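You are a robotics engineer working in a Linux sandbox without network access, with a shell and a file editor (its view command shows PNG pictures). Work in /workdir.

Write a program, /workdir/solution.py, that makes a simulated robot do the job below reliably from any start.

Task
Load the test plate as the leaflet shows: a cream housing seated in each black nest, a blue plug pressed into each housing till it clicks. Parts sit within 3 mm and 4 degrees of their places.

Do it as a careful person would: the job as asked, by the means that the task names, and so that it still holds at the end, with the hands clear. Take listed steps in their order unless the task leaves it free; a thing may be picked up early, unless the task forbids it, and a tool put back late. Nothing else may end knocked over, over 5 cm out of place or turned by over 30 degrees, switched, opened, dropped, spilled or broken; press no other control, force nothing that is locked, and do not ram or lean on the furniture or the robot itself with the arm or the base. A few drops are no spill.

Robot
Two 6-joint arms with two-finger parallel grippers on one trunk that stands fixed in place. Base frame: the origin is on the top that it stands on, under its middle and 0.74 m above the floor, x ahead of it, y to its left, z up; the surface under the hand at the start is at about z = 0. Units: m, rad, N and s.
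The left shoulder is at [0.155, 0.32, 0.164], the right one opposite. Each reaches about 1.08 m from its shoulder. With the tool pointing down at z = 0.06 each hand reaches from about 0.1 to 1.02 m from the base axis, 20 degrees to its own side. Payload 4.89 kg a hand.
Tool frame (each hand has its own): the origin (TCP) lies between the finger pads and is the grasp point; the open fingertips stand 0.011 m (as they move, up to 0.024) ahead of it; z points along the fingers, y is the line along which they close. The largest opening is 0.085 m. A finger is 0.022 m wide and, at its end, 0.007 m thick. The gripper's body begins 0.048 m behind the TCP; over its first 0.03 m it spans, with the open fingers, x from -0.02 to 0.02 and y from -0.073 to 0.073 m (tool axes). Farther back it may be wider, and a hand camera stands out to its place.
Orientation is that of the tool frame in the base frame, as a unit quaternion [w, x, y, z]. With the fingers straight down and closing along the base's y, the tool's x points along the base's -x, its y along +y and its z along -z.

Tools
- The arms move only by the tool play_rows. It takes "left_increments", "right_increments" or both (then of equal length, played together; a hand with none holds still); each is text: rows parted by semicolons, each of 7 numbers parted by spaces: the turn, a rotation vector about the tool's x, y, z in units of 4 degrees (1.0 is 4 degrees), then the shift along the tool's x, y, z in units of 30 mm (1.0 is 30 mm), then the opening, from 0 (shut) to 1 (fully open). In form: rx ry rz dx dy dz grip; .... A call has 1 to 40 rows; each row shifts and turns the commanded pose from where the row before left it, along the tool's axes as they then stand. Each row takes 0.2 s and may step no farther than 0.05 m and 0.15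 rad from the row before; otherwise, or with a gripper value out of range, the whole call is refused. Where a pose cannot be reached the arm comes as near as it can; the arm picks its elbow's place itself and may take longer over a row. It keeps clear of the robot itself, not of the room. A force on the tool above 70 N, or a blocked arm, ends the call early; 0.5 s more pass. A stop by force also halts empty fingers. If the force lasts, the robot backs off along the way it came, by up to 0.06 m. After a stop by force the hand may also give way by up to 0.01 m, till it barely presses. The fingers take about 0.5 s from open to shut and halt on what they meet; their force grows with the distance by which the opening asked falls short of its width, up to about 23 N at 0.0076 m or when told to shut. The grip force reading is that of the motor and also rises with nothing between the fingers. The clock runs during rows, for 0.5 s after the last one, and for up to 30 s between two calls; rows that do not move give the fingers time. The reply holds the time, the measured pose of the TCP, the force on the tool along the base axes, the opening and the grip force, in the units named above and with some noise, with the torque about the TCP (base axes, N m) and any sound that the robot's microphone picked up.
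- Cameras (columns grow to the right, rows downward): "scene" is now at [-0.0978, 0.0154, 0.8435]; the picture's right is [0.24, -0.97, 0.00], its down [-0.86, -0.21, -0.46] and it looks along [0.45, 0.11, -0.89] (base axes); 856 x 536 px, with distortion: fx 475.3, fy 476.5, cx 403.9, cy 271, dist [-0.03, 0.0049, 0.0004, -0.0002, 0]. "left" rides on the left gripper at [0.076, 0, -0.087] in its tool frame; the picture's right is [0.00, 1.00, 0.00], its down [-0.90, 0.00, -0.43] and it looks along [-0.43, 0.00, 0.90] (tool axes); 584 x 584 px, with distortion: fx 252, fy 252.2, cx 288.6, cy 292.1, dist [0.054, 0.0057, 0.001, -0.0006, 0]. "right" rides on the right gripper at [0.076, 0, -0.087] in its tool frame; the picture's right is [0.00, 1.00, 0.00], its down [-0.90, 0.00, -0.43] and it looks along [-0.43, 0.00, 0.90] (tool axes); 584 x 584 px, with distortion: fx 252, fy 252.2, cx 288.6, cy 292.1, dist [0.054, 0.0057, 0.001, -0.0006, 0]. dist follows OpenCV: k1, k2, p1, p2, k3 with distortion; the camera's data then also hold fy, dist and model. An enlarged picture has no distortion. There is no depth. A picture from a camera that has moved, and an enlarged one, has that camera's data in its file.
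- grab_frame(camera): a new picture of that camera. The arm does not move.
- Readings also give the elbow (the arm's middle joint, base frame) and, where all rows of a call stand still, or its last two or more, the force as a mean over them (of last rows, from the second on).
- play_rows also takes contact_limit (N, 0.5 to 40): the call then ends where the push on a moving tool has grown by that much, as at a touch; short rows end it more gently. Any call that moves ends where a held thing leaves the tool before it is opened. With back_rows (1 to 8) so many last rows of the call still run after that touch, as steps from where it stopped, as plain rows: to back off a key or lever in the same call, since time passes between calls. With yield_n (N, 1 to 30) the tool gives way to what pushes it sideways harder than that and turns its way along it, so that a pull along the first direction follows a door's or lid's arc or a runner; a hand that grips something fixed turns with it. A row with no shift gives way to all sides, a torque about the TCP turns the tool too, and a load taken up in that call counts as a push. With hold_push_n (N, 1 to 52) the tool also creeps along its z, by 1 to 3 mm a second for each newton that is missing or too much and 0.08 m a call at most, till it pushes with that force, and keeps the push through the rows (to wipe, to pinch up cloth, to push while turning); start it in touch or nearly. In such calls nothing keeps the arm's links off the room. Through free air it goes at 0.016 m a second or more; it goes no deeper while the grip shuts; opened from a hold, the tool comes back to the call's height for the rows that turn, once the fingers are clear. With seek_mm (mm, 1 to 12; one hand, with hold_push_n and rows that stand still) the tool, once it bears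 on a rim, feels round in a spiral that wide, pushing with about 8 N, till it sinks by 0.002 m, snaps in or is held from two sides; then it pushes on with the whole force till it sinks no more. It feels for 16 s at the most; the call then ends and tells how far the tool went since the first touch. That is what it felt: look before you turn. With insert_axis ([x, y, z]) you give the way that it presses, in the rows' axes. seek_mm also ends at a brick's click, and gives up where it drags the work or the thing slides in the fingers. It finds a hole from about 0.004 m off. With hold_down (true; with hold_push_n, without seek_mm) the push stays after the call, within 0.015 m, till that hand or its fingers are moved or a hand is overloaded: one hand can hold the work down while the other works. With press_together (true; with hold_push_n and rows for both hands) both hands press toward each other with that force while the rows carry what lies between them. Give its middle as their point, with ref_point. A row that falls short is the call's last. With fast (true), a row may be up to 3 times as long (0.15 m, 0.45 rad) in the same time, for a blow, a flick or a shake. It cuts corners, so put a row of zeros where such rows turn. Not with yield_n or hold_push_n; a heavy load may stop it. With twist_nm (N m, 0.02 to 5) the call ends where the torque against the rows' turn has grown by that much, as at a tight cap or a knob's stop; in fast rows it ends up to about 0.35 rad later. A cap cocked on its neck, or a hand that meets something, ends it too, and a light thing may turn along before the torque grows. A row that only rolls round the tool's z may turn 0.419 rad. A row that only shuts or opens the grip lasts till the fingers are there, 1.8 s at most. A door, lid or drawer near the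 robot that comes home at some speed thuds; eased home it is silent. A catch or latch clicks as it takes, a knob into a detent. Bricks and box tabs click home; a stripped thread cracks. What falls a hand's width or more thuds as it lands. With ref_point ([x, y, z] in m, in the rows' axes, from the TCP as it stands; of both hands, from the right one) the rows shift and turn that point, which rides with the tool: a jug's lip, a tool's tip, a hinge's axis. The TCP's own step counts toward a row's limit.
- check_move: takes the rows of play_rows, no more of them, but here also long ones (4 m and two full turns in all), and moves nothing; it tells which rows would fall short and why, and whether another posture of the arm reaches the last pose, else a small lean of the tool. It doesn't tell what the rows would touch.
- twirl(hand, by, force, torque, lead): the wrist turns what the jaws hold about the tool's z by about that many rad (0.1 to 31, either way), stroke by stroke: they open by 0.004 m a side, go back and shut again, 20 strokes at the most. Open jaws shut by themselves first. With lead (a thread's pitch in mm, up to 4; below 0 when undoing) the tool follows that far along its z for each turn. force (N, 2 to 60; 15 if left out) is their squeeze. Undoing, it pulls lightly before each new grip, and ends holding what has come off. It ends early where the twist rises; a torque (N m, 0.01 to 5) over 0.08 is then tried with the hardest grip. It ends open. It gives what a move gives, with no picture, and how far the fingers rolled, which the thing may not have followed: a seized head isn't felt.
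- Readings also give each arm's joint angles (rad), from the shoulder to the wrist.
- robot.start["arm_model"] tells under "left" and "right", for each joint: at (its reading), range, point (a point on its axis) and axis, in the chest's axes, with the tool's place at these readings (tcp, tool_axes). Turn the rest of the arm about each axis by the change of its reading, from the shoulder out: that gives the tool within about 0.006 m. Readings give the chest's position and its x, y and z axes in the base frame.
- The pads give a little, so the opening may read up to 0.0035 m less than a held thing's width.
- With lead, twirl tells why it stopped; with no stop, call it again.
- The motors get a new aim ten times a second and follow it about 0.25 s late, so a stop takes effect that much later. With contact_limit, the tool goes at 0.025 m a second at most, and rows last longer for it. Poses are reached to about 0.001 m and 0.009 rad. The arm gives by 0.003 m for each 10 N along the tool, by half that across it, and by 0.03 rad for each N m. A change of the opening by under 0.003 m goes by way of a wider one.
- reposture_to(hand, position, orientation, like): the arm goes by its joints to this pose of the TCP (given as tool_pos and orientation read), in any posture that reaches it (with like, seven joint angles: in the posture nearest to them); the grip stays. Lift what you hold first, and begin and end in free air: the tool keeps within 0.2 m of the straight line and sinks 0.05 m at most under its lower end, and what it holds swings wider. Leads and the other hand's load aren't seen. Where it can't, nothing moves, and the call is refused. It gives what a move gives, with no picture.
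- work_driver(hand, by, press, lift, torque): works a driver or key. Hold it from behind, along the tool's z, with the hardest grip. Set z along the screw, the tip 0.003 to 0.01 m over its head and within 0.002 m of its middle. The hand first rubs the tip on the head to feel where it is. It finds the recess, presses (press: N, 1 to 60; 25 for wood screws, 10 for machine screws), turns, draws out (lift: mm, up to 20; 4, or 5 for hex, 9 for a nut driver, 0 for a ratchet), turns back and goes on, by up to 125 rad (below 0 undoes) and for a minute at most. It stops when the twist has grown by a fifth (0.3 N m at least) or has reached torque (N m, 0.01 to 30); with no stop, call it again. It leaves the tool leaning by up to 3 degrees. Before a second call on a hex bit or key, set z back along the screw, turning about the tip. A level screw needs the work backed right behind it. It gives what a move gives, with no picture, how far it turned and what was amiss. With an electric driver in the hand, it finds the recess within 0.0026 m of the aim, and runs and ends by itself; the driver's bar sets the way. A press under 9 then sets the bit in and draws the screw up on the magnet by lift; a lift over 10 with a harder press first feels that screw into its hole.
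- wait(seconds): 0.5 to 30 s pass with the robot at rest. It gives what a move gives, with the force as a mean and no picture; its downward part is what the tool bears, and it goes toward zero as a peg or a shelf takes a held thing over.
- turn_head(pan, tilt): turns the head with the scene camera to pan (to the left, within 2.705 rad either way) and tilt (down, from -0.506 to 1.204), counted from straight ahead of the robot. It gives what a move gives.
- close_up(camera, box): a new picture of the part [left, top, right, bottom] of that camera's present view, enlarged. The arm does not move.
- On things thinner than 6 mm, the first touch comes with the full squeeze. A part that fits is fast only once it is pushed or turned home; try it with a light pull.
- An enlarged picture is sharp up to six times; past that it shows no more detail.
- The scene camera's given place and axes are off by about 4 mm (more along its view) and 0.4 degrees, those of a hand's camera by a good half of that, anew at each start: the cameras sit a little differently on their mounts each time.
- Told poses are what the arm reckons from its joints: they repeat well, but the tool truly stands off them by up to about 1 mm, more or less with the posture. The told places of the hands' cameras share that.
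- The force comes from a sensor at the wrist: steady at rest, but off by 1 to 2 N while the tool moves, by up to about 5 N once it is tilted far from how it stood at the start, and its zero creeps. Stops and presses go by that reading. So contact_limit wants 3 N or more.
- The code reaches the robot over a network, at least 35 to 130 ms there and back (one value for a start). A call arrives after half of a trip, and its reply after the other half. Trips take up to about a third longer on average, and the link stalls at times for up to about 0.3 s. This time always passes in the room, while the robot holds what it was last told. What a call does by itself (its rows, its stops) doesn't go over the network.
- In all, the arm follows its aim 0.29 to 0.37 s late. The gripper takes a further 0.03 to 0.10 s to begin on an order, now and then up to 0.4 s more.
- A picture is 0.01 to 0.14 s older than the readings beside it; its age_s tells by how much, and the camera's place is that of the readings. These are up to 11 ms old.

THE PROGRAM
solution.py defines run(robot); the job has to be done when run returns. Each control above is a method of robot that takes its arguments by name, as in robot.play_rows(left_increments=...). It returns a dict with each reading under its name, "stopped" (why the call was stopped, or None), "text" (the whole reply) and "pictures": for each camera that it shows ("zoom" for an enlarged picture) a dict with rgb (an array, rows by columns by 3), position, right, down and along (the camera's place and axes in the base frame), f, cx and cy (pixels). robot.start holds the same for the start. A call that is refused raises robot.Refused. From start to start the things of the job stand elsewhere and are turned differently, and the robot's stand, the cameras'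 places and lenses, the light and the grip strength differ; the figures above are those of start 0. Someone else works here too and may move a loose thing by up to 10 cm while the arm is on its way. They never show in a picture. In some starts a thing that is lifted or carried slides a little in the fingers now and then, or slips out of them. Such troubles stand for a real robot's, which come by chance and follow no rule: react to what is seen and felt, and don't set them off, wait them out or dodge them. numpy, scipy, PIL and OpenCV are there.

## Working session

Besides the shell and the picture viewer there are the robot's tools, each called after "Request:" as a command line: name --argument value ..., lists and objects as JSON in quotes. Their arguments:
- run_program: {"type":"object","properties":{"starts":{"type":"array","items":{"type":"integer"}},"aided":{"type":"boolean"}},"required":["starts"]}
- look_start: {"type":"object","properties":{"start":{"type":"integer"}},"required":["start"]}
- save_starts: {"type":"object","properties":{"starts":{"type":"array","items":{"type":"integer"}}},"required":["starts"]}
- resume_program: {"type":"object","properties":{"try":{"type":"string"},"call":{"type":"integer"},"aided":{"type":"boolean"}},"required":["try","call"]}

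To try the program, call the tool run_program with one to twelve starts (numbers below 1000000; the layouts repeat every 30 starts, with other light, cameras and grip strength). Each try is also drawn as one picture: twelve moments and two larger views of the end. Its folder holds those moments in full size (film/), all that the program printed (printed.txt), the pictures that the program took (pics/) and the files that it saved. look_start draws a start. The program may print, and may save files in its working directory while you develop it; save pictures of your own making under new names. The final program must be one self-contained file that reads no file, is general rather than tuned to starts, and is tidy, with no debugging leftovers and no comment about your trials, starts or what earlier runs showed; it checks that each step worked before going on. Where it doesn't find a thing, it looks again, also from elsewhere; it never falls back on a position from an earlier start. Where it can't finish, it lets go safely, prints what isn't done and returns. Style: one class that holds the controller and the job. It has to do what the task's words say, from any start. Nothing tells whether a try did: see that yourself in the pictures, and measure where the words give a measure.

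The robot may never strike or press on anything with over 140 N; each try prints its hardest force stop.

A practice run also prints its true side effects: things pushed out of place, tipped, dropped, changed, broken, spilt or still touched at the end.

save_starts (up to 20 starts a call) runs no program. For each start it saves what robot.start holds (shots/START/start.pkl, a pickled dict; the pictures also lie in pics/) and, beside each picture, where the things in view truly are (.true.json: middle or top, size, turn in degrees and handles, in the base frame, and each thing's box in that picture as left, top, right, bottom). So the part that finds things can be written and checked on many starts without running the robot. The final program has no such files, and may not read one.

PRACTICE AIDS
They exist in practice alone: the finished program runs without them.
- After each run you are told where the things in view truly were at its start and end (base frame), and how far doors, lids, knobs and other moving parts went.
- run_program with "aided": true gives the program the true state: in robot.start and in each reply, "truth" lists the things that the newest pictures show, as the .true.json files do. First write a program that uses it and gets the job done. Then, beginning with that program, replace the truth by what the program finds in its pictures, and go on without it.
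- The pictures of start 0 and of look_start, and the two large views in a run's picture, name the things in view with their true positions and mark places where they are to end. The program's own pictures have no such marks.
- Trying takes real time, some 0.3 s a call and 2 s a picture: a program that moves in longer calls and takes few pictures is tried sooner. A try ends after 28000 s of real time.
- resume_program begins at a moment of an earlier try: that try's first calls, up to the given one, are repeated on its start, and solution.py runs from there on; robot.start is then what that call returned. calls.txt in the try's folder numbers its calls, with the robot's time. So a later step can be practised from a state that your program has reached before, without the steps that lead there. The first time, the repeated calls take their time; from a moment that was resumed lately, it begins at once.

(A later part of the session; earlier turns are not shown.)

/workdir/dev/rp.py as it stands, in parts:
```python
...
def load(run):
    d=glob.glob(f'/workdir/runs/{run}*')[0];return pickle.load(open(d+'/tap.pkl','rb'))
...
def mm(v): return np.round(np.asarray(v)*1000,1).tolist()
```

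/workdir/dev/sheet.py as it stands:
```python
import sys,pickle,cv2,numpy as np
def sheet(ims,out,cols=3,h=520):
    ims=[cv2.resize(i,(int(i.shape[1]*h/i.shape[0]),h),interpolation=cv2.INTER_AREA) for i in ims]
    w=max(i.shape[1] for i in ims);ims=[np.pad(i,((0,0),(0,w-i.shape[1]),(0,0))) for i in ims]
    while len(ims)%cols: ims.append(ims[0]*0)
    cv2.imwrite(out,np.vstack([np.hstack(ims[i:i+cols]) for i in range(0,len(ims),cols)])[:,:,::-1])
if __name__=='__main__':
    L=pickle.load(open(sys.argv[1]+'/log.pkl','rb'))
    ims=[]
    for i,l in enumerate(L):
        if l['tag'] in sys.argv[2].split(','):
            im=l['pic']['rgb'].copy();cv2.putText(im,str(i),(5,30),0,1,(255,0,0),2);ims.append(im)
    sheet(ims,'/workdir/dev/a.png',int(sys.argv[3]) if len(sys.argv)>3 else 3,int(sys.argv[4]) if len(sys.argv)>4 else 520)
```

```bash
cd /workdir/dev; cat > u6.py <<'E'
from rp import *
import os,re
# every call whose reply tells of the robot keeping clear of itself
for d in sorted(glob.glob('/workdir/runs/03[0123]*')):
    run=os.path.basename(d);L=load(run)
    for i,(n,a,r) in enumerate(L):
        if n!='play_rows': continue
        extra=[l for l in r['text'].split('\n') if not re.match(r'(t|left_\w+( angles)?|right_\w+( angles)?|chest \w+|head pan, tilt|heard):',l) and 'joints allow' not in l and 'contact_limit' not in l and 'truth' not in l[:8]]
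        extra=[l for l in extra if 'left the tool' not in l and 'now the measured' not in l[:40]]
        if extra:
            h='left' if 'left_increments' in a else 'right'
            print(run[:3]+run[9:],i,h,mm(r[h+'_tool_pos']),' / '.join(extra)[:260])
E
python u6.py | grep -v -i "push on\|touch" | head -40
```

```text
03049 3 right [359.9, -285.7, 620.4] left_mean force: [-0.09, -0.06, 0.03] / right_mean force: [-0.02, -0.14, 0.48]
03049 4 left [205.2, 816.7, 420.3] left_mean force: [0.06, 0.18, 0.32] / right_mean force: [0.76, 0.37, 0.21]
03049 7 left [201.5, 686.4, 619.6] left_mean force: [0.02, 0.09, -0.27] / right_mean force: [0.9, -0.09, 0.23]
03049 12 left [201.3, 686.4, 620.0] left_mean force: [0.01, 0.18, 0.42] / right_mean force: [1.03, -0.16, -0.13]
03049 13 right [400.0, 0.1, 420.0] left_mean force: [-0.02, -0.1, 0.33] / right_mean force: [0.76, 0.32, 0.21]
03049 16 right [269.8, 99.5, 329.4] left_mean force: [-0.19, -0.28, 0.09] / right_mean force: [0.74, 0.11, 0.13]
03049 19 right [402.1, 371.1, 249.1] left_mean force: [-0.03, -0.16, -0.35] / right_mean force: [1.29, 0.43, 0.48]
03049 22 right [373.5, 213.8, 231.2] left_mean force: [-0.17, -0.04, -0.28] / right_mean force: [0.62, -0.5, -0.69]
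03049 26 right [118.4, -124.9, 620.8] left_mean force: [0.1, 0.0, -0.2] / right_mean force: [0.55, -0.81, -0.15]
03049 27 left [259.8, 300.3, 226.0] left_mean force: [-0.05, -0.34, -0.73] / right_mean force: [1.04, -0.26, 0.03]
03049 31 left [259.8, 300.3, 226.1] left_mean force: [-0.23, 0.06, -0.22] / right_mean force: [0.75, -0.38, -0.03]
03049 32 left [409.8, 686.0, 156.8] left_mean force: [-0.09, 0.74, -0.2] / right_mean force: [0.9, -0.4, -0.04]
03049 37 left [401.6, 691.3, 63.9] left_mean force: [-0.32, -0.2, 0.42] / right_mean force: [0.68, -0.36, 0.26]
03049 39 left [318.3, 526.6, 140.8] left_mean force: [-0.1, 0.13, -1.65] / right_mean force: [0.52, 0.28, 0.19]
03049 44 left [328.6, 525.5, 86.5] stopped in row 8 (left hand): the force on the tool changed by as much as was asked; the commanded pose now lies on the row's line, as far along as the tool got
03049 45 left [328.6, 525.5, 86.5] left_mean force: [-0.23, 0.12, -0.26] / right_mean force: [0.69, -0.06, 0.39]
03049 49 left [212.3, 695.3, 161.8] left_mean force: [-0.18, 0.21, -0.18] / right_mean force: [0.89, -0.47, 0.24]
03049 54 left [208.8, 694.7, 62.5] left_mean force: [-0.16, -0.03, 0.12] / right_mean force: [0.65, -0.48, 0.17]
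03049 56 left [313.4, 414.3, 139.9] left_mean force: [0.22, -0.01, -1.55] / right_mean force: [0.47, 0.2, -0.06]
03049 61 left [328.7, 415.0, 85.2] stopped in row 9 (left hand): the force on the tool changed by as much as was asked; the commanded pose now lies on the row's line, as far along as the tool got
03049 62 left [328.7, 415.0, 85.1] left_mean force: [0.17, -0.2, -0.08] / right_mean force: [0.47, 0.07, -0.09]
03049 66 left [308.4, 688.3, 159.1] left_mean force: [-0.11, 0.17, -0.32] / right_mean force: [0.58, -0.47, 0.13]
03049 69 left [305.5, 662.6, 168.7] left_mean force: [-0.25, 0.05, 0.83] / right_mean force: [0.81, -0.29, 0.24]
03049 74 left [305.5, 690.0, 72.2] left_mean force: [0.07, -0.45, 1.08] / right_mean force: [0.45, -0.52, -0.17]
03049 76 left [309.9, 305.0, 149.9] left_mean force: [0.71, -0.05, -1.39] / right_mean force: [0.22, -0.15, 0.35]
03049 81 left [325.5, 305.1, 95.0] stopped in row 9 (left hand): the force on the tool changed by as much as was asked; the commanded pose now lies on the row's line, as far along as the tool got
03049 82 left [325.4, 305.1, 94.9] left_mean force: [0.01, 0.15, 0.16] / right_mean force: [0.24, -0.04, 0.35]
03049 86 left [299.9, 305.4, 192.0] left_mean force: [0.37, 0.07, -0.39] / right_mean force: [0.53, -0.73, 0.18]
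03049 87 left [329.8, 215.9, 118.7] left_mean force: [-0.13, -0.37, 0.1] / right_mean force: [0.3, -0.53, 0.46]
03049 93 left [329.2, 223.5, 39.7] left_mean force: [-0.15, -0.03, 0.5] / right_mean force: [0.37, -0.61, 0.12]
03049 95 left [339.8, 524.4, 195.8] left_mean force: [-0.41, 0.16, -0.47] / right_mean force: [0.62, -0.26, 0.12]
03049 101 left [337.7, 525.6, 141.1] stopped in row 12 (left hand): the force on the tool changed by as much as was asked; the commanded pose now lies on the row's line, as far along as the tool got
03049 102 left [337.7, 525.6, 141.1] left_mean force: [-0.28, -0.14, -0.28] / right_mean force: [0.35, -0.4, 0.28]
03049 106 left [489.4, 233.9, 116.7] left_mean force: [0.11, -0.54, -0.79] / right_mean force: [0.67, -0.12, 0.43]
03049 112 left [490.8, 230.0, 37.4] left_mean force: [-0.05, -0.11, -0.18] / right_mean force: [0.49, -0.27, 0.12]
03049 114 left [339.0, 414.7, 195.2] left_mean force: [-0.67, 0.01, -0.73] / right_mean force: [0.62, -0.21, 0.01]
03049 120 left [340.3, 415.2, 140.4] stopped in row 12 (left hand): the force on the tool changed by as much as was asked; the commanded pose now lies on the row's line, as far along as the tool got
03049 121 left [340.3, 415.2, 140.4] left_mean force: [0.07, 0.27, -0.18] / right_mean force: [0.49, -0.33, 0.14]
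03049 125 left [206.9, 157.6, 619.9] left_mean force: [-1.16, 0.35, -0.11] / right_mean force: [0.65, 0.01, -0.1]
03049 126 right [118.5, -124.7, 620.8] left_mean force: [0.05, 0.53, -0.73] / right_mean force: [0.49, 0.07, -0.02]Traceback (most recent call last):
  File "/workdir/dev/u6.py", line 12, in <module>
    print(run[:3]+run[9:],i,h,mm(r[h+'_tool_pos']),' / '.join(extra)[:260])
    ~~~~~^^^^^^^^^^^^^^^^^^^^^^^^^^^^^^^^^^^^^^^^^^^^^^^^^^^^^^^^^^^^^^^^^^
BrokenPipeError: [Errno 32] Broken pipe
```

```bash
cd /workdir; ls dev | head -100; wc -l dev/final.py dev/p*.py; ls runs | tail -15
```

```text
E24.npy
a.log
a.png
aa.py
b.log
b.png
bench.py
blk.py
c1.py
core.py
e1.py
e10.py
e11.py
e12.py
e13.py
e2.py
e20.py
e21.py
e22.py
e23.py
e24.py
e25.py
e3.py
e4.py
e5.py
e6.py
e7.py
e8.py
e9.py
ed1.py
final.py
fit_g.png
fit_h.png
fit_p.png
g1.py
g2.py
g3.py
g4.py
g5.py
g6.py
h.log
hb.pkl
hb.py
hb2.py
hb3.py
hb4.py
hb5.py
hb6.py
lay.py
lib0.py
m0.png
m1.png
m2.png
m3.png
m4.png
mk.sh
mkb.py
mont.py
n.sh
old
old_geom.py
p1_geom.py
p1_pose.py
p2_shape.py
p3_arm.py
p4_see.py
p5_fit.py
p6_kind.py
p7_plan.py
p8_base.py
p9_job.py
pb.py
pb2.py
q.py
q2.py
rect.py
rp.py
sb.py
sheet.py
t1.py
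t10.py
t11.py
t12.py
t13.py
t14.py
t15.py
t2.py
t3.py
t6.py
t7.py
t8.py
t9.py
tap.py
u1.py
u2.py
u3.py
u4.py
u5.py
u6.py
v1.py
  1830 dev/final.py
   283 dev/p1_geom.py
    92 dev/p1_pose.py
   122 dev/p2_shape.py
   239 dev/p3_arm.py
   113 dev/p4_see.py
   303 dev/p5_fit.py
   105 dev/p6_kind.py
   137 dev/p7_plan.py
    48 dev/p8_base.py
   719 dev/p9_job.py
    34 dev/pb.py
    17 dev/pb2.py
  4042 total
032_start90
032_start91
032_start92
033_start100
033_start101
033_start102
033_start50
033_start78
033_start93
033_start94
033_start95
033_start96
033_start97
033_start98
033_start99
```

```bash
cd /workdir/dev; cat p1_pose.py p2_shape.py p3_arm.py
```

```text
"""Loads the test plate: a housing into each nest, then a plug into each housing."""
import itertools
from contextlib import suppress
from types import SimpleNamespace as Record

import cv2
import numpy as np
from scipy import ndimage
from scipy.optimize import linear_sum_assignment
from scipy.sparse import csr_matrix
from scipy.sparse.csgraph import dijkstra
from scipy.spatial import ConvexHull
from scipy.spatial.distance import cdist
from scipy.spatial.transform import Rotation

MM = 0.001
DEGREE = np.pi / 180
AHEAD, LEFT, UP = np.eye(3)


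# ---------------------------------------------------------------- poses

def length(v):
    return np.linalg.norm(v, axis=-1)


def unit(v):
    return np.asarray(v, float) / np.maximum(length(v), 1e-12)[..., None]


def count_near(spot, others, distance):
    return sum(length((spot - other)[:2]) < distance for other in others)


def wrap(angle):
    return (angle + np.pi) % (2 * np.pi) - np.pi


def pose(rotation, position):
    T = np.tile(np.eye(4), np.shape(position)[:-1] + (1, 1))
    T[..., :3, :3], T[..., :3, 3] = rotation, position
    return T


def shift(x=0.0, y=0.0, z=0.0):
    return pose(np.eye(3), (x, y, z))


def turn(x=0.0, y=0.0, z=0.0):
    return pose(cv2.Rodrigues(np.array([x, y, z], float))[0], (0, 0, 0))


def inverse(T):
    return np.linalg.inv(T)


def place(T, points):
    return np.asarray(points, float) @ T[:3, :3].T + T[:3, 3]


def rotation_of(T):
    return Rotation.from_matrix(T[..., :3, :3]).as_rotvec()


def heading(T):
    return np.arctan2(T[1, 0], T[0, 0])


def angle_between(a, b):
    return np.arccos(np.clip((a * b).sum(-1), -1, 1))


def apart(A, B):
    """Distance and angle between two poses."""
    return length((A - B)[..., :3, 3]), length(rotation_of(inverse(A) @ B))


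def spun_like(T, other):
    """The pose with T's place and z axis that is turned least from the other pose."""
    about = np.cross(other[:3, 2], T[:3, 2])
    return pose((turn(*unit(about) * angle_between(other[:3, 2], T[:3, 2])) @ other)[:3, :3], T[:3, 3])


def straight(A, B, step):
    """Poses on the straight way from A (left out) to B."""
    distance, angle = apart(A, B)
    count = int(max(distance / step, angle / (3 * step))) + 1
    about = rotation_of(inverse(A) @ B)
    return [pose((A @ turn(*about * s))[:3, :3], A[:3, 3] + s * (B - A)[:3, 3])
            for s in np.arange(1, count + 1) / count]


# ---------------------------------------------------------------- shapes (drawn in mm)

def block(x, y, z):
    return list(itertools.product(x, y, z))


def rounded(x, y, radius, heights):
    """Upright prism on a rectangle with round corners."""
    corners = [(x[1] - radius, y[1] - radius), (x[0] + radius, y[1] - radius),
               (x[0] + radius, y[0] + radius), (x[1] - radius, y[0] + radius)]
    return [(cx + radius * np.cos(a), cy + radius * np.sin(a), z)
            for k, (cx, cy) in enumerate(corners)
            for a in (k + np.arange(4) / 3) * np.pi / 2 for z in heights]


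def turned(axis, centre, *sections):
    """Round body along an axis; each section is (place on the axis, radius)."""
    return [np.insert(np.add(centre, radius * np.array([np.cos(a), np.sin(a)])), axis, along)
            for along, radius in sections for a in np.arange(24) * np.pi / 12]


def shape(solids, soft=(), circles=(), spacing=2.5):
    """Model made of convex solids, with points along every edge that a picture may show.

    Edges of soft solids show in outline only. Circles are marks on a face:
    (axis, side that faces out, centre, place on the axis, radius).
    An edge row holds point, direction, both face normals and whether it is sharp.
    """
    rows, planes, corners = [], [], []
    for number, points in enumerate([*solids, *soft]):
        points = np.array(points, float)
        hull = ConvexHull(points)
        corners.append(points[hull.vertices] * MM)
        planes.append(np.unique(hull.equations.round(5), axis=0) * (1, 1, 1, MM))
        for face, neighbours in enumerate(hull.neighbors):
            for opposite, other in enumerate(neighbours):
                first, second = hull.equations[[face, other], :3]
                if other < face or first @ second > 0.9995:
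                    continue
                a, b = points[np.delete(hull.simplices[face], opposite)]
                count = max(1, round(length(b - a) / spacing))
                sharp = number < len(solids) and first @ second < 0.75
                rows += [[*(a + (b - a) * (k + 0.5) / count) * MM, *unit(b - a), *first, *second, sharp]
                         for k in range(count)]
    for axis, side, centre, along, radius in circles:
        normal = np.eye(3)[axis] * side
        for a in np.linspace(0, 2 * np.pi, max(10, int(9 * radius / spacing)), endpoint=False):
            spoke = np.insert([np.cos(a), np.sin(a)], axis, 0)
            point = np.insert(np.array(centre, float), axis, along) + radius * spoke
            rows.append([*point * MM, *np.cross(normal, spoke), *normal, *normal, True])
    points = np.vstack(corners)
    return Record(edges=np.array(rows), planes=planes, corners=corners, points=points,
                  middle=(points.min(0) + points.max(0)) / 2, size=np.ptp(points, axis=0),
                  boxes=np.array([(part.min(0), part.max(0)) for part in corners]))


# Housing: origin under the middle of its foot, x toward the connector, the tube at -x.
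HOUSING = shape(
    solids=[
        [(x, y, z) for x, z in ((45.2, 0), (9.8, 0), (0, 4), (-11, 14), (45.2, 14)) for y in (-23.5, 23.5)],
        block((-22, 45.5), (-22.6, 22.6), (33, 66.3)),
        block((-22, 11.7), (-23.8, 23.8), (62.7, 66.5)),
        block((47, 72.5), (-12.9, 12.9), (90.8, 92.3)),
        *(block((71.2, 73.5), (side * y, side * (y + 2.3)), z)
          for side in (1, -1) for y, z in ((15.7, (11, 68.5)), (11.9, (67, 92.6)))),
        block((-57.5, -22), (-22.8, 22.8), (65, 66.8)),
        turned(0, (0, 70.3), (-73.5, 19.2), (-68.7, 19.2)),
        turned(2, (-4.9, 0), (66, 14.5), (80.6, 14.5)),
    ],
    soft=[
        block((47, 72.5), (-17, 17), (11, 67.3)),
        block((47, 72), (-12.8, 12.8), (60, 92)),
        rounded((-70.5, 46), (-25.3, 25.3), 7, (19.8, 32.8)) + rounded((-70.5, 46), (-23.5, 23.5), 5, (14.3,)),
        rounded((-22, 46), (-26, 26), 4, (32, 45.3)),
        turned(0, (0, 70.3), (-68.7, 18), (-32.4, 17.5), (-17.5, 11)),
        rounded((11.3, 45.2), (-15, 15), 4, (66, 83)) + rounded((12.8, 45.2), (-13, 13), 3, (85.5,)),
        turned(1, (45.3, 97.1), (7.5, 7.3), (11.2, 7.3)) + block((38, 52.6), (7.5, 11.2), (85,)),
    ],
    circles=[(2, 1, (-4.9, 0), 80.6, 11.5), (0, -1, (0, 70.3), -73.5, 15.2),
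             (2, 1, (69, -9.7), 94.5, 1.6), (2, 1, (69, 9.7), 94.5, 1.6)])

# Plug: origin under the middle of its spigot.
PLUG = shape(
    solids=[],
    soft=[turned(2, (0, 0), (7.5, 14.35), (8.8, 14.35), (10, 13.8)),
          turned(2, (0, 0), (0, 9.6), (2, 10.9), (7.5, 10.9)),
          turned(2, (0, 0), (10, 8.8), (25, 8.8), (26, 7.9))],
    circles=[(2, 1, (0, 0), 26, 7.9), (2, 1, (0, 0), 10, 13.8)], spacing=1.5)

# Plate: origin on the bench under the middle nest's screws, x toward the uprights.
NEST_Y = (110, 0, -110)
PLATE = shape(
    solids=[rounded((-126.5, 0), (-174, 174), 46, (0, 12)) + block((72,), (-174, 174), (0, 12))]
    + [np.add(solid, (0, y, 0)) for y in NEST_Y for solid in (
        rounded((-68.5, 54.5), (-33.6, 33.6), 3, (12, 30)),
        block((32.5, 54.5), (11, 33.6), (30, 43.3)),
        block((32.5, 54.5), (-33.6, -11), (30, 43.3)),
        block((54.8, 62), (-33.6, 33.6), (12, 133.3)))],
    circles=[mark for y in NEST_Y for mark in (
        (2, 1, (0, y - 12), 30.3, 3.1), (2, 1, (0, y + 12), 30.3, 3.1), (0, -1, (y, 101.5), 54.5, 17.3))],
    spacing=4)
NEST_TOPS = shape([block((-68.5, 54.5), (y - 33.6, y + 33.6), (28, 30)) for y in NEST_Y], spacing=50)
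PLATE_TOPS = sorted({0, *PLATE.boxes[:, 1, 2]})[:-1]


def plate_top(point):
    """The height of the plate or nest at a point in the plate's frame; zero beside it."""
    return max([box[1, 2] for box, planes in zip(PLATE.boxes, PLATE.planes)
                if (planes @ (*point[:2], box[:, 2].mean(), 1) < 0).all()], default=0)


# The pads of the open fingers, in the tool frame.
PADS = shape([[(x, side * y, z)
               for x, inner, tip in ((11.2, 44, 9.3), (7.7, 43.8, 12.5), (-7.3, 42.8, 12.5), (-10.8, 42.6, 9.3))
               for y in (inner, 49.2) for z in (tip, -25)] for side in (1, -1)], spacing=1.5)

# Leaflet: origin under the middle of its lower edge, from which it leans back along x.
BOARD = shape([[(x + thick, y, z) for x, z in ((0, 0), (150, 264)) for y in (-210, 210) for thick in (0, 2)]],
              spacing=10)
BOARD_FOOT = shape([block((0, 100), (-210, 210), (0, 1))], spacing=50)


# ---------------------------------------------------------------- arms

SIDE = {"left": -1, "right": 1}
OTHER = {"left": "right", "right": "left"}
JOINT_LOW = np.array([-2.9, -1.6, 0.25, -1.1, 0.4, -3.02])
JOINT_HIGH = np.array([2.9, 1.9, 2.83, 4.7, 2.74, 3.02])
UPPER_ARM, FOREARM, OFFSET, WRIST, HAND = 0.425, 0.392, 0.134, 0.1, 0.242
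# Limbs: base, shoulder, upper arm, elbow, forearm and the three parts of the wrist.
LIMB_RADII = np.array([0.06, 0.06, 0.05, 0.055, 0.04, 0.04, 0.04, 0.04])
LIMB_HULLS = np.array([0.075, 0.061, 0.081, 0.07, 0.06, 0.056, 0.056, 0.056])
# Where the balls of each limb's hull sit along it; the forearm's hull juts out past the wrist.
LIMB_BALLS = np.array([(limb, s) for limb, count in enumerate((0, 4, 10, 3, 10, 4, 4, 3))
                       for s in np.linspace(0, 1.06 if limb == 4 else 1, count)])
WIDEST = 0.085
DOWN = turn(y=np.pi)
CAMERA = shift(0.076, 0, -0.087) @ turn(y=-25.5 * DEGREE) @ turn(z=np.pi / 2)


def shoulder_of(hand):
    return np.array([0.06, -0.42 * SIDE[hand], 0.164])


def forward(hand, joints):
    """Tool poses and the ends of the limbs for a table of joint angles."""
    side, shoulder = SIDE[hand], shoulder_of(hand)
    q = np.atleast_2d(joints).T[..., None]
    out = AHEAD * np.cos(q[0]) + LEFT * np.sin(side * q[0])
    aside = side * np.cross(UP, out)
    upper, fore, raised = (out * np.sin(a) + UP * np.cos(a) for a in (q[1], q[1] + q[2], q[1] + q[2] - q[3]))
    link = side * np.cross(aside, raised)
    elbow = shoulder + UPPER_ARM * upper
    cuff = elbow + FOREARM * fore + 0.007 * aside
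    knee = cuff + (OFFSET - 0.007) * aside
    wrist = knee + WRIST * link
    z = aside * np.cos(q[4]) - raised * np.sin(q[4])
    x = -link * np.cos(q[5]) - np.cross(z, link) * np.sin(side * q[5])
    limbs = np.stack(np.broadcast_arrays(
        shoulder - 0.164 * UP, shoulder + 0.02 * UP,
        shoulder + 0.038 * aside, shoulder + 0.15 * aside,
        shoulder + 0.138 * aside - 0.009 * upper, shoulder + 0.138 * aside + 0.4 * upper,
        elbow + 0.027 * aside, elbow + 0.147 * aside,
        elbow + 0.007 * aside, cuff,
        cuff - 0.02 * aside, cuff + 0.12 * aside,
        knee - 0.01 * link, knee + 0.11 * link,
        wrist - 0.02 * z, wrist + 0.06 * z), 1)
    return pose(np.stack([x, np.cross(z, x), z], -1), wrist + HAND * z), limbs.reshape(-1, 8, 2, 3)


def solve(hand, tools):
    """Joint angles (elbow up) for a table of tool poses; NaN where a pose is too far or too near."""
    side = SIDE[hand]
    x, _, z, tcp = np.reshape(tools, (-1, 4, 4))[:, :3].transpose(2, 0, 1)
    wrist = tcp - HAND * z - shoulder_of(hand)
    with np.errstate(invalid="ignore", divide="ignore"):
        swing = side * np.arctan2(wrist[:, 1], wrist[:, 0]) - np.arcsin(OFFSET / length(wrist[:, :2]))
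        out = AHEAD * np.cos(swing)[:, None] + LEFT * np.sin(side * swing)[:, None]
        aside = side * np.cross(UP, out)
        link = side * unit(np.cross(z, aside))
        knee = wrist - WRIST * link
        reach, height = (knee * out).sum(1), knee[:, 2]
        bend = np.arccos((reach ** 2 + height ** 2 - UPPER_ARM ** 2 - FOREARM ** 2) / (2 * UPPER_ARM * FOREARM))
    lift = np.arctan2(reach, height) - np.arctan2(FOREARM * np.sin(bend), UPPER_ARM + FOREARM * np.cos(bend))
    pitch = np.arctan2(-link[:, 2], (link * out).sum(1))
    roll = side * np.arctan2(-(x * np.cross(z, link)).sum(1), -(x * link).sum(1))
    return np.stack([wrap(swing), lift, bend, wrap(lift + bend - pitch - 1.8) + 1.8,
                     angle_between(aside, z), roll], 1)


def hanging(hand, swing, reach, height, roll=0.0):
    """Joint angles with the tool straight down, so far out from the shoulder and so high."""
    side = SIDE[hand]
    tool = (shift(*shoulder_of(hand)[:2]) @ turn(z=side * swing)
            @ shift(reach, side * OFFSET, height) @ turn(z=roll) @ DOWN)
    return solve(hand, tool)[0]


def fingertip(opening):
    """How far the fingertips stand ahead of the TCP; they swing forward as they close."""
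    return np.sqrt(0.0575 ** 2 - (opening / 2 - 0.0057) ** 2) - 0.033


def gripper_balls(opening):
    """Balls (x, y, z, radius) that fill the gripper and its camera, in the tool frame."""
    half, tip = opening / MM / 2, fingertip(opening) / MM
    knuckle, crank = np.array([half + 24, tip - 48]), np.array([54 + 0.28 * half, -76 + 0.2 * half])
    finger = [(x, half + 3.6, tip - 3.6, 3.8) for x in (-7.5, 0, 7.5)]
    finger += [(x, half + 5.8, tip - back, 6) for x in (-5.5, 5.5) for back in (11, 20, 29)]
    finger += [(x, half + 14, tip - 38, 8) for x in (-6, 6)]
    finger += [(x, *knuckle + s * (crank - knuckle), 8.5) for x in (-6, 6) for s in np.linspace(0, 1, 4)]
    finger += [(x, half * s + 8, (tip - 37) * s - 60 * (1 - s), 7.5) for x in (-12, 12) for s in (0.5, 0.85)]
    body = [(0, y, -68, 21) for y in (-26, 0, 26)] + [(0, 0, z, 40) for z in (-108, -135, -165)]
    body += [(81, 0, -98, 22), (58, 0, -115, 18)] + [(-44, y, z, 19) for y in (-8, 8) for z in (-94, -110)]
    return np.vstack([finger, np.multiply(finger, (1, -1, 1, 1)), body]) * MM


def rod(a, b, radius):
    """Obstacle: a round bar from a to b."""
    way = unit(np.subtract(b, a))
    across = unit(np.cross(way, (0.36, 0.48, 0.8)))
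    return Record(pose=pose(np.c_[way, across, np.cross(way, across)], a), radius=radius,
                  boxes=np.array([[(0, 0, 0), (length(np.subtract(b, a)), 0, 0)]]))


def solid(boxes, where=np.eye(4), margin=0.0):
    """Obstacle: boxes (low corner, high corner) in a frame."""
    return Record(pose=where, radius=margin, boxes=np.array(boxes, float))


TRUNK = [rod((0, 0, 0), (0, 0, 0.09), 0.052), rod((-0.035, 0, 0.17), (-0.11, 0, 0.86), 0.04),
         rod((-0.11, 0, 0.8), (-0.11, 0, 0.9), 0.09), solid([[(-0.09, -0.032, 0.1), (0.068, 0.032, 0.18)]])]
ROOMY = 0.03


def room_gaps(centres, radii, obstacles):
    """Gap between each ball and the nearest obstacle, up to ROOMY."""
    flat, sizes = centres.reshape(-1, 3), np.broadcast_to(radii, centres.shape[:-1]).ravel()
    gaps = np.full(len(flat), ROOMY)
    for obstacle in obstacles:
        local = (flat - obstacle.pose[:3, 3]) @ obstacle.pose[:3, :3]
        low, high = obstacle.boxes[:, 0], obstacle.boxes[:, 1]
        outside = np.maximum(low.min(0) - local, local - high.max(0))
        near = np.flatnonzero((outside < (sizes + obstacle.radius + ROOMY)[:, None]).all(1))
        outside = np.maximum(low - local[near, None], local[near, None] - high)
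        distance = length(np.maximum(outside, 0)) + np.minimum(outside.max(2), 0)
        gaps[near] = np.minimum(gaps[near], distance.min(1) - sizes[near] - obstacle.radius)
    return gaps.reshape(centres.shape[:-1])


def limb_gaps(centres, radii, limbs, which):
    """Least gap between the balls and some limbs of the same arm, for each posture."""
    start, way = limbs[:, which, 0], limbs[:, which, 1] - limbs[:, which, 0]
    offset = centres[:, :, None] - start[:, None]
    along = np.clip(np.einsum("nbkc,nkc->nbk", offset, way) / (way * way).sum(-1)[:, None], 0, 1)
    distance = length(offset - along[..., None] * way[:, None])
    return (distance - LIMB_RADII[which] - radii[:, None]).min((1, 2))


def clearance(hand, joints, balls, obstacles):
    """Least gap to the room and to the arm itself for each posture; -1 where it can't be taken.

    The balls ride with the tool; each posture may have a table of its own.
    """
    joints = np.atleast_2d(joints)
    balls = np.broadcast_to(balls, (len(joints), *balls.shape[-2:]))
    gaps = np.full(len(joints), -1.0)
    valid = np.flatnonzero(((joints > JOINT_LOW) & (joints < JOINT_HIGH)).all(1))
    limb, share = LIMB_BALLS[:, 0].astype(int), LIMB_BALLS[:, 1:]
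    for first in range(0, len(valid), 200):
        rows = valid[first:first + 200]
        tools, limbs = forward(hand, joints[rows])
        held = balls[rows, :, :3] @ tools[:, :3, :3].transpose(0, 2, 1) + tools[:, None, :3, 3]
        radii = balls[rows[0], :, 3]
        arm = limbs[:, limb, 0] * (1 - share) + limbs[:, limb, 1] * share
        gaps[rows] = np.min([
            room_gaps(held, radii, obstacles).min(1),
            2 * room_gaps(arm, LIMB_HULLS[limb], obstacles).min(1),
            limb_gaps(held, radii, limbs, [0, 1, 2, 4]) - 0.025,
            limb_gaps(arm[:, limb > 4], LIMB_RADII[limb[limb > 4]], limbs, [0, 1, 2]) - 0.036,
            length(limbs[:, 7, 0, :2] - shoulder_of(hand)[:2]) - OFFSET - 0.01], 0)
    return gaps


def free_swings(hand, swing, obstacles):
    """How far the arm's first joint can turn each way before the low end of the upper arm meets something."""
    ends = []
    for limit in (JOINT_LOW[0], JOINT_HIGH[0]):
        swings = np.linspace(swing, limit, 300)
        gaps = room_gaps(forward(hand, np.c_[swings, np.zeros((300, 5))])[1][:, 2, 0], LIMB_HULLS[2], obstacles)
        blocked = np.flatnonzero(gaps < min(gaps[0] - 0.2 * MM, 4 * MM))
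        ends.append(swings[max(blocked[0] - 1, 0)] if len(blocked) else limit)
    return ends


def arm_rods(hand, joints, spare=0.0):
    """An arm as obstacles for the other one."""
    (tool,), (limbs,) = forward(hand, joints)
    radii = LIMB_RADII + np.where(np.arange(8) < 2, 0.02, 0.035) + spare
    return [rod(*ends, radius) for ends, radius in zip(limbs, radii)] + [
        rod(*place(tool, [(0, 0, -0.03), (0, 0, -0.13)]), 0.12 + spare)]


def sweep(start, end, step):
    """Joint angles on the straight way from start (left out) to end."""
    return np.linspace(start, end, int(np.abs(end - start).max() / step) + 2)[1:]


def cheapest_way(nodes, costs, needs, gaps_of):
    """The numbers of the postures on the cheapest free way from the first to the last, or None.

    A leg is tested only when the cheapest way uses it; needs is the gap wanted at each posture.
    """
    free = set()
    for _ in range(80):
        total, before = dijkstra(csr_matrix(costs), directed=False, indices=len(nodes) - 1, return_predecessors=True)
        if np.isinf(total[0]):
            break
        way = [0]
        while way[-1] != len(nodes) - 1:
            way.append(before[way[-1]])
        for a, b in set(zip(way, way[1:])) - free:
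            postures = sweep(nodes[a], nodes[b], 0.025)
            if (gaps_of(postures) < np.linspace(needs[a], needs[b], len(postures) + 1)[1:]).any():
                costs[a, b] = costs[b, a] = 0
            else:
                free.add((a, b))
        if free.issuperset(zip(way, way[1:])):
            return way
    return None


def route(hand, start, goal, gaps_of, height_cost, random):
    """A free way between two postures as a table of postures, or None; way points are drawn round the direct way."""
    if gaps_of(goal)[0] < -0.01:
        return None
    tools = forward(hand, [start, goal])[0]
    exits = [T for tool in tools for z in (0.015, 0.03, 0.05, 0.08, 0.11, 0.15, 0.2)
             for T in (shift(z=z) @ tool, tool @ shift(z=-z))]
    for count, scatter, wanted in ((0, 0, 0.015), (500, 0.06, 0.015), (1200, 0.08, 0.007), (1800, 0.16, 0.005)):
        share = random.uniform(-0.1, 1.1, (count, 1)) + random.normal(0, 0.2, (count, 6)) * (0, 0, 0, 0, 0, 1)
        drawn = start + np.clip(share, 0, 1) * (goal - start)
        drawn[:, 5] += random.normal(0, 3 * scatter, count)
        drawn = forward(hand, drawn)[0]
        drawn[:, :2, 3] += random.normal(0, scatter, (count, 2))
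        drawn[:, 2, 3] = tools[:, 2, 3].min() + random.random(count) ** 2 * (np.ptp(tools[:, 2, 3]) + 0.25)
        nodes = np.vstack([start, solve(hand, [*exits, *drawn] if count else []), goal])
        gaps = gaps_of(nodes)
        least = np.r_[np.repeat(gaps[[0, -1]], len(exits) // 2), [wanted] * count] if count else []
        keep = np.r_[True, gaps[1:-1] >= np.minimum(least, wanted), True]
        nodes, needs = nodes[keep], np.minimum(gaps[keep] - 2 * MM, wanted)
        spots = forward(hand, nodes)[0][:, :3, 3]
        spans = cdist(spots, spots) + 0.1 * cdist(nodes, nodes)
        costs = (spans + 0.02) * np.exp(height_cost * (spots[:, None, 2] + spots[:, 2]) / 2)
        near = spans <= np.sort(spans, axis=1)[:, :16].max(1, keepdims=True)
        way = cheapest_way(nodes, costs * (near | near.T), needs, gaps_of)
        if way:
            return nodes[way][cheapest_way(nodes[way], costs[np.ix_(way, way)], needs[way], gaps_of) or slice(None)]
    return None
```

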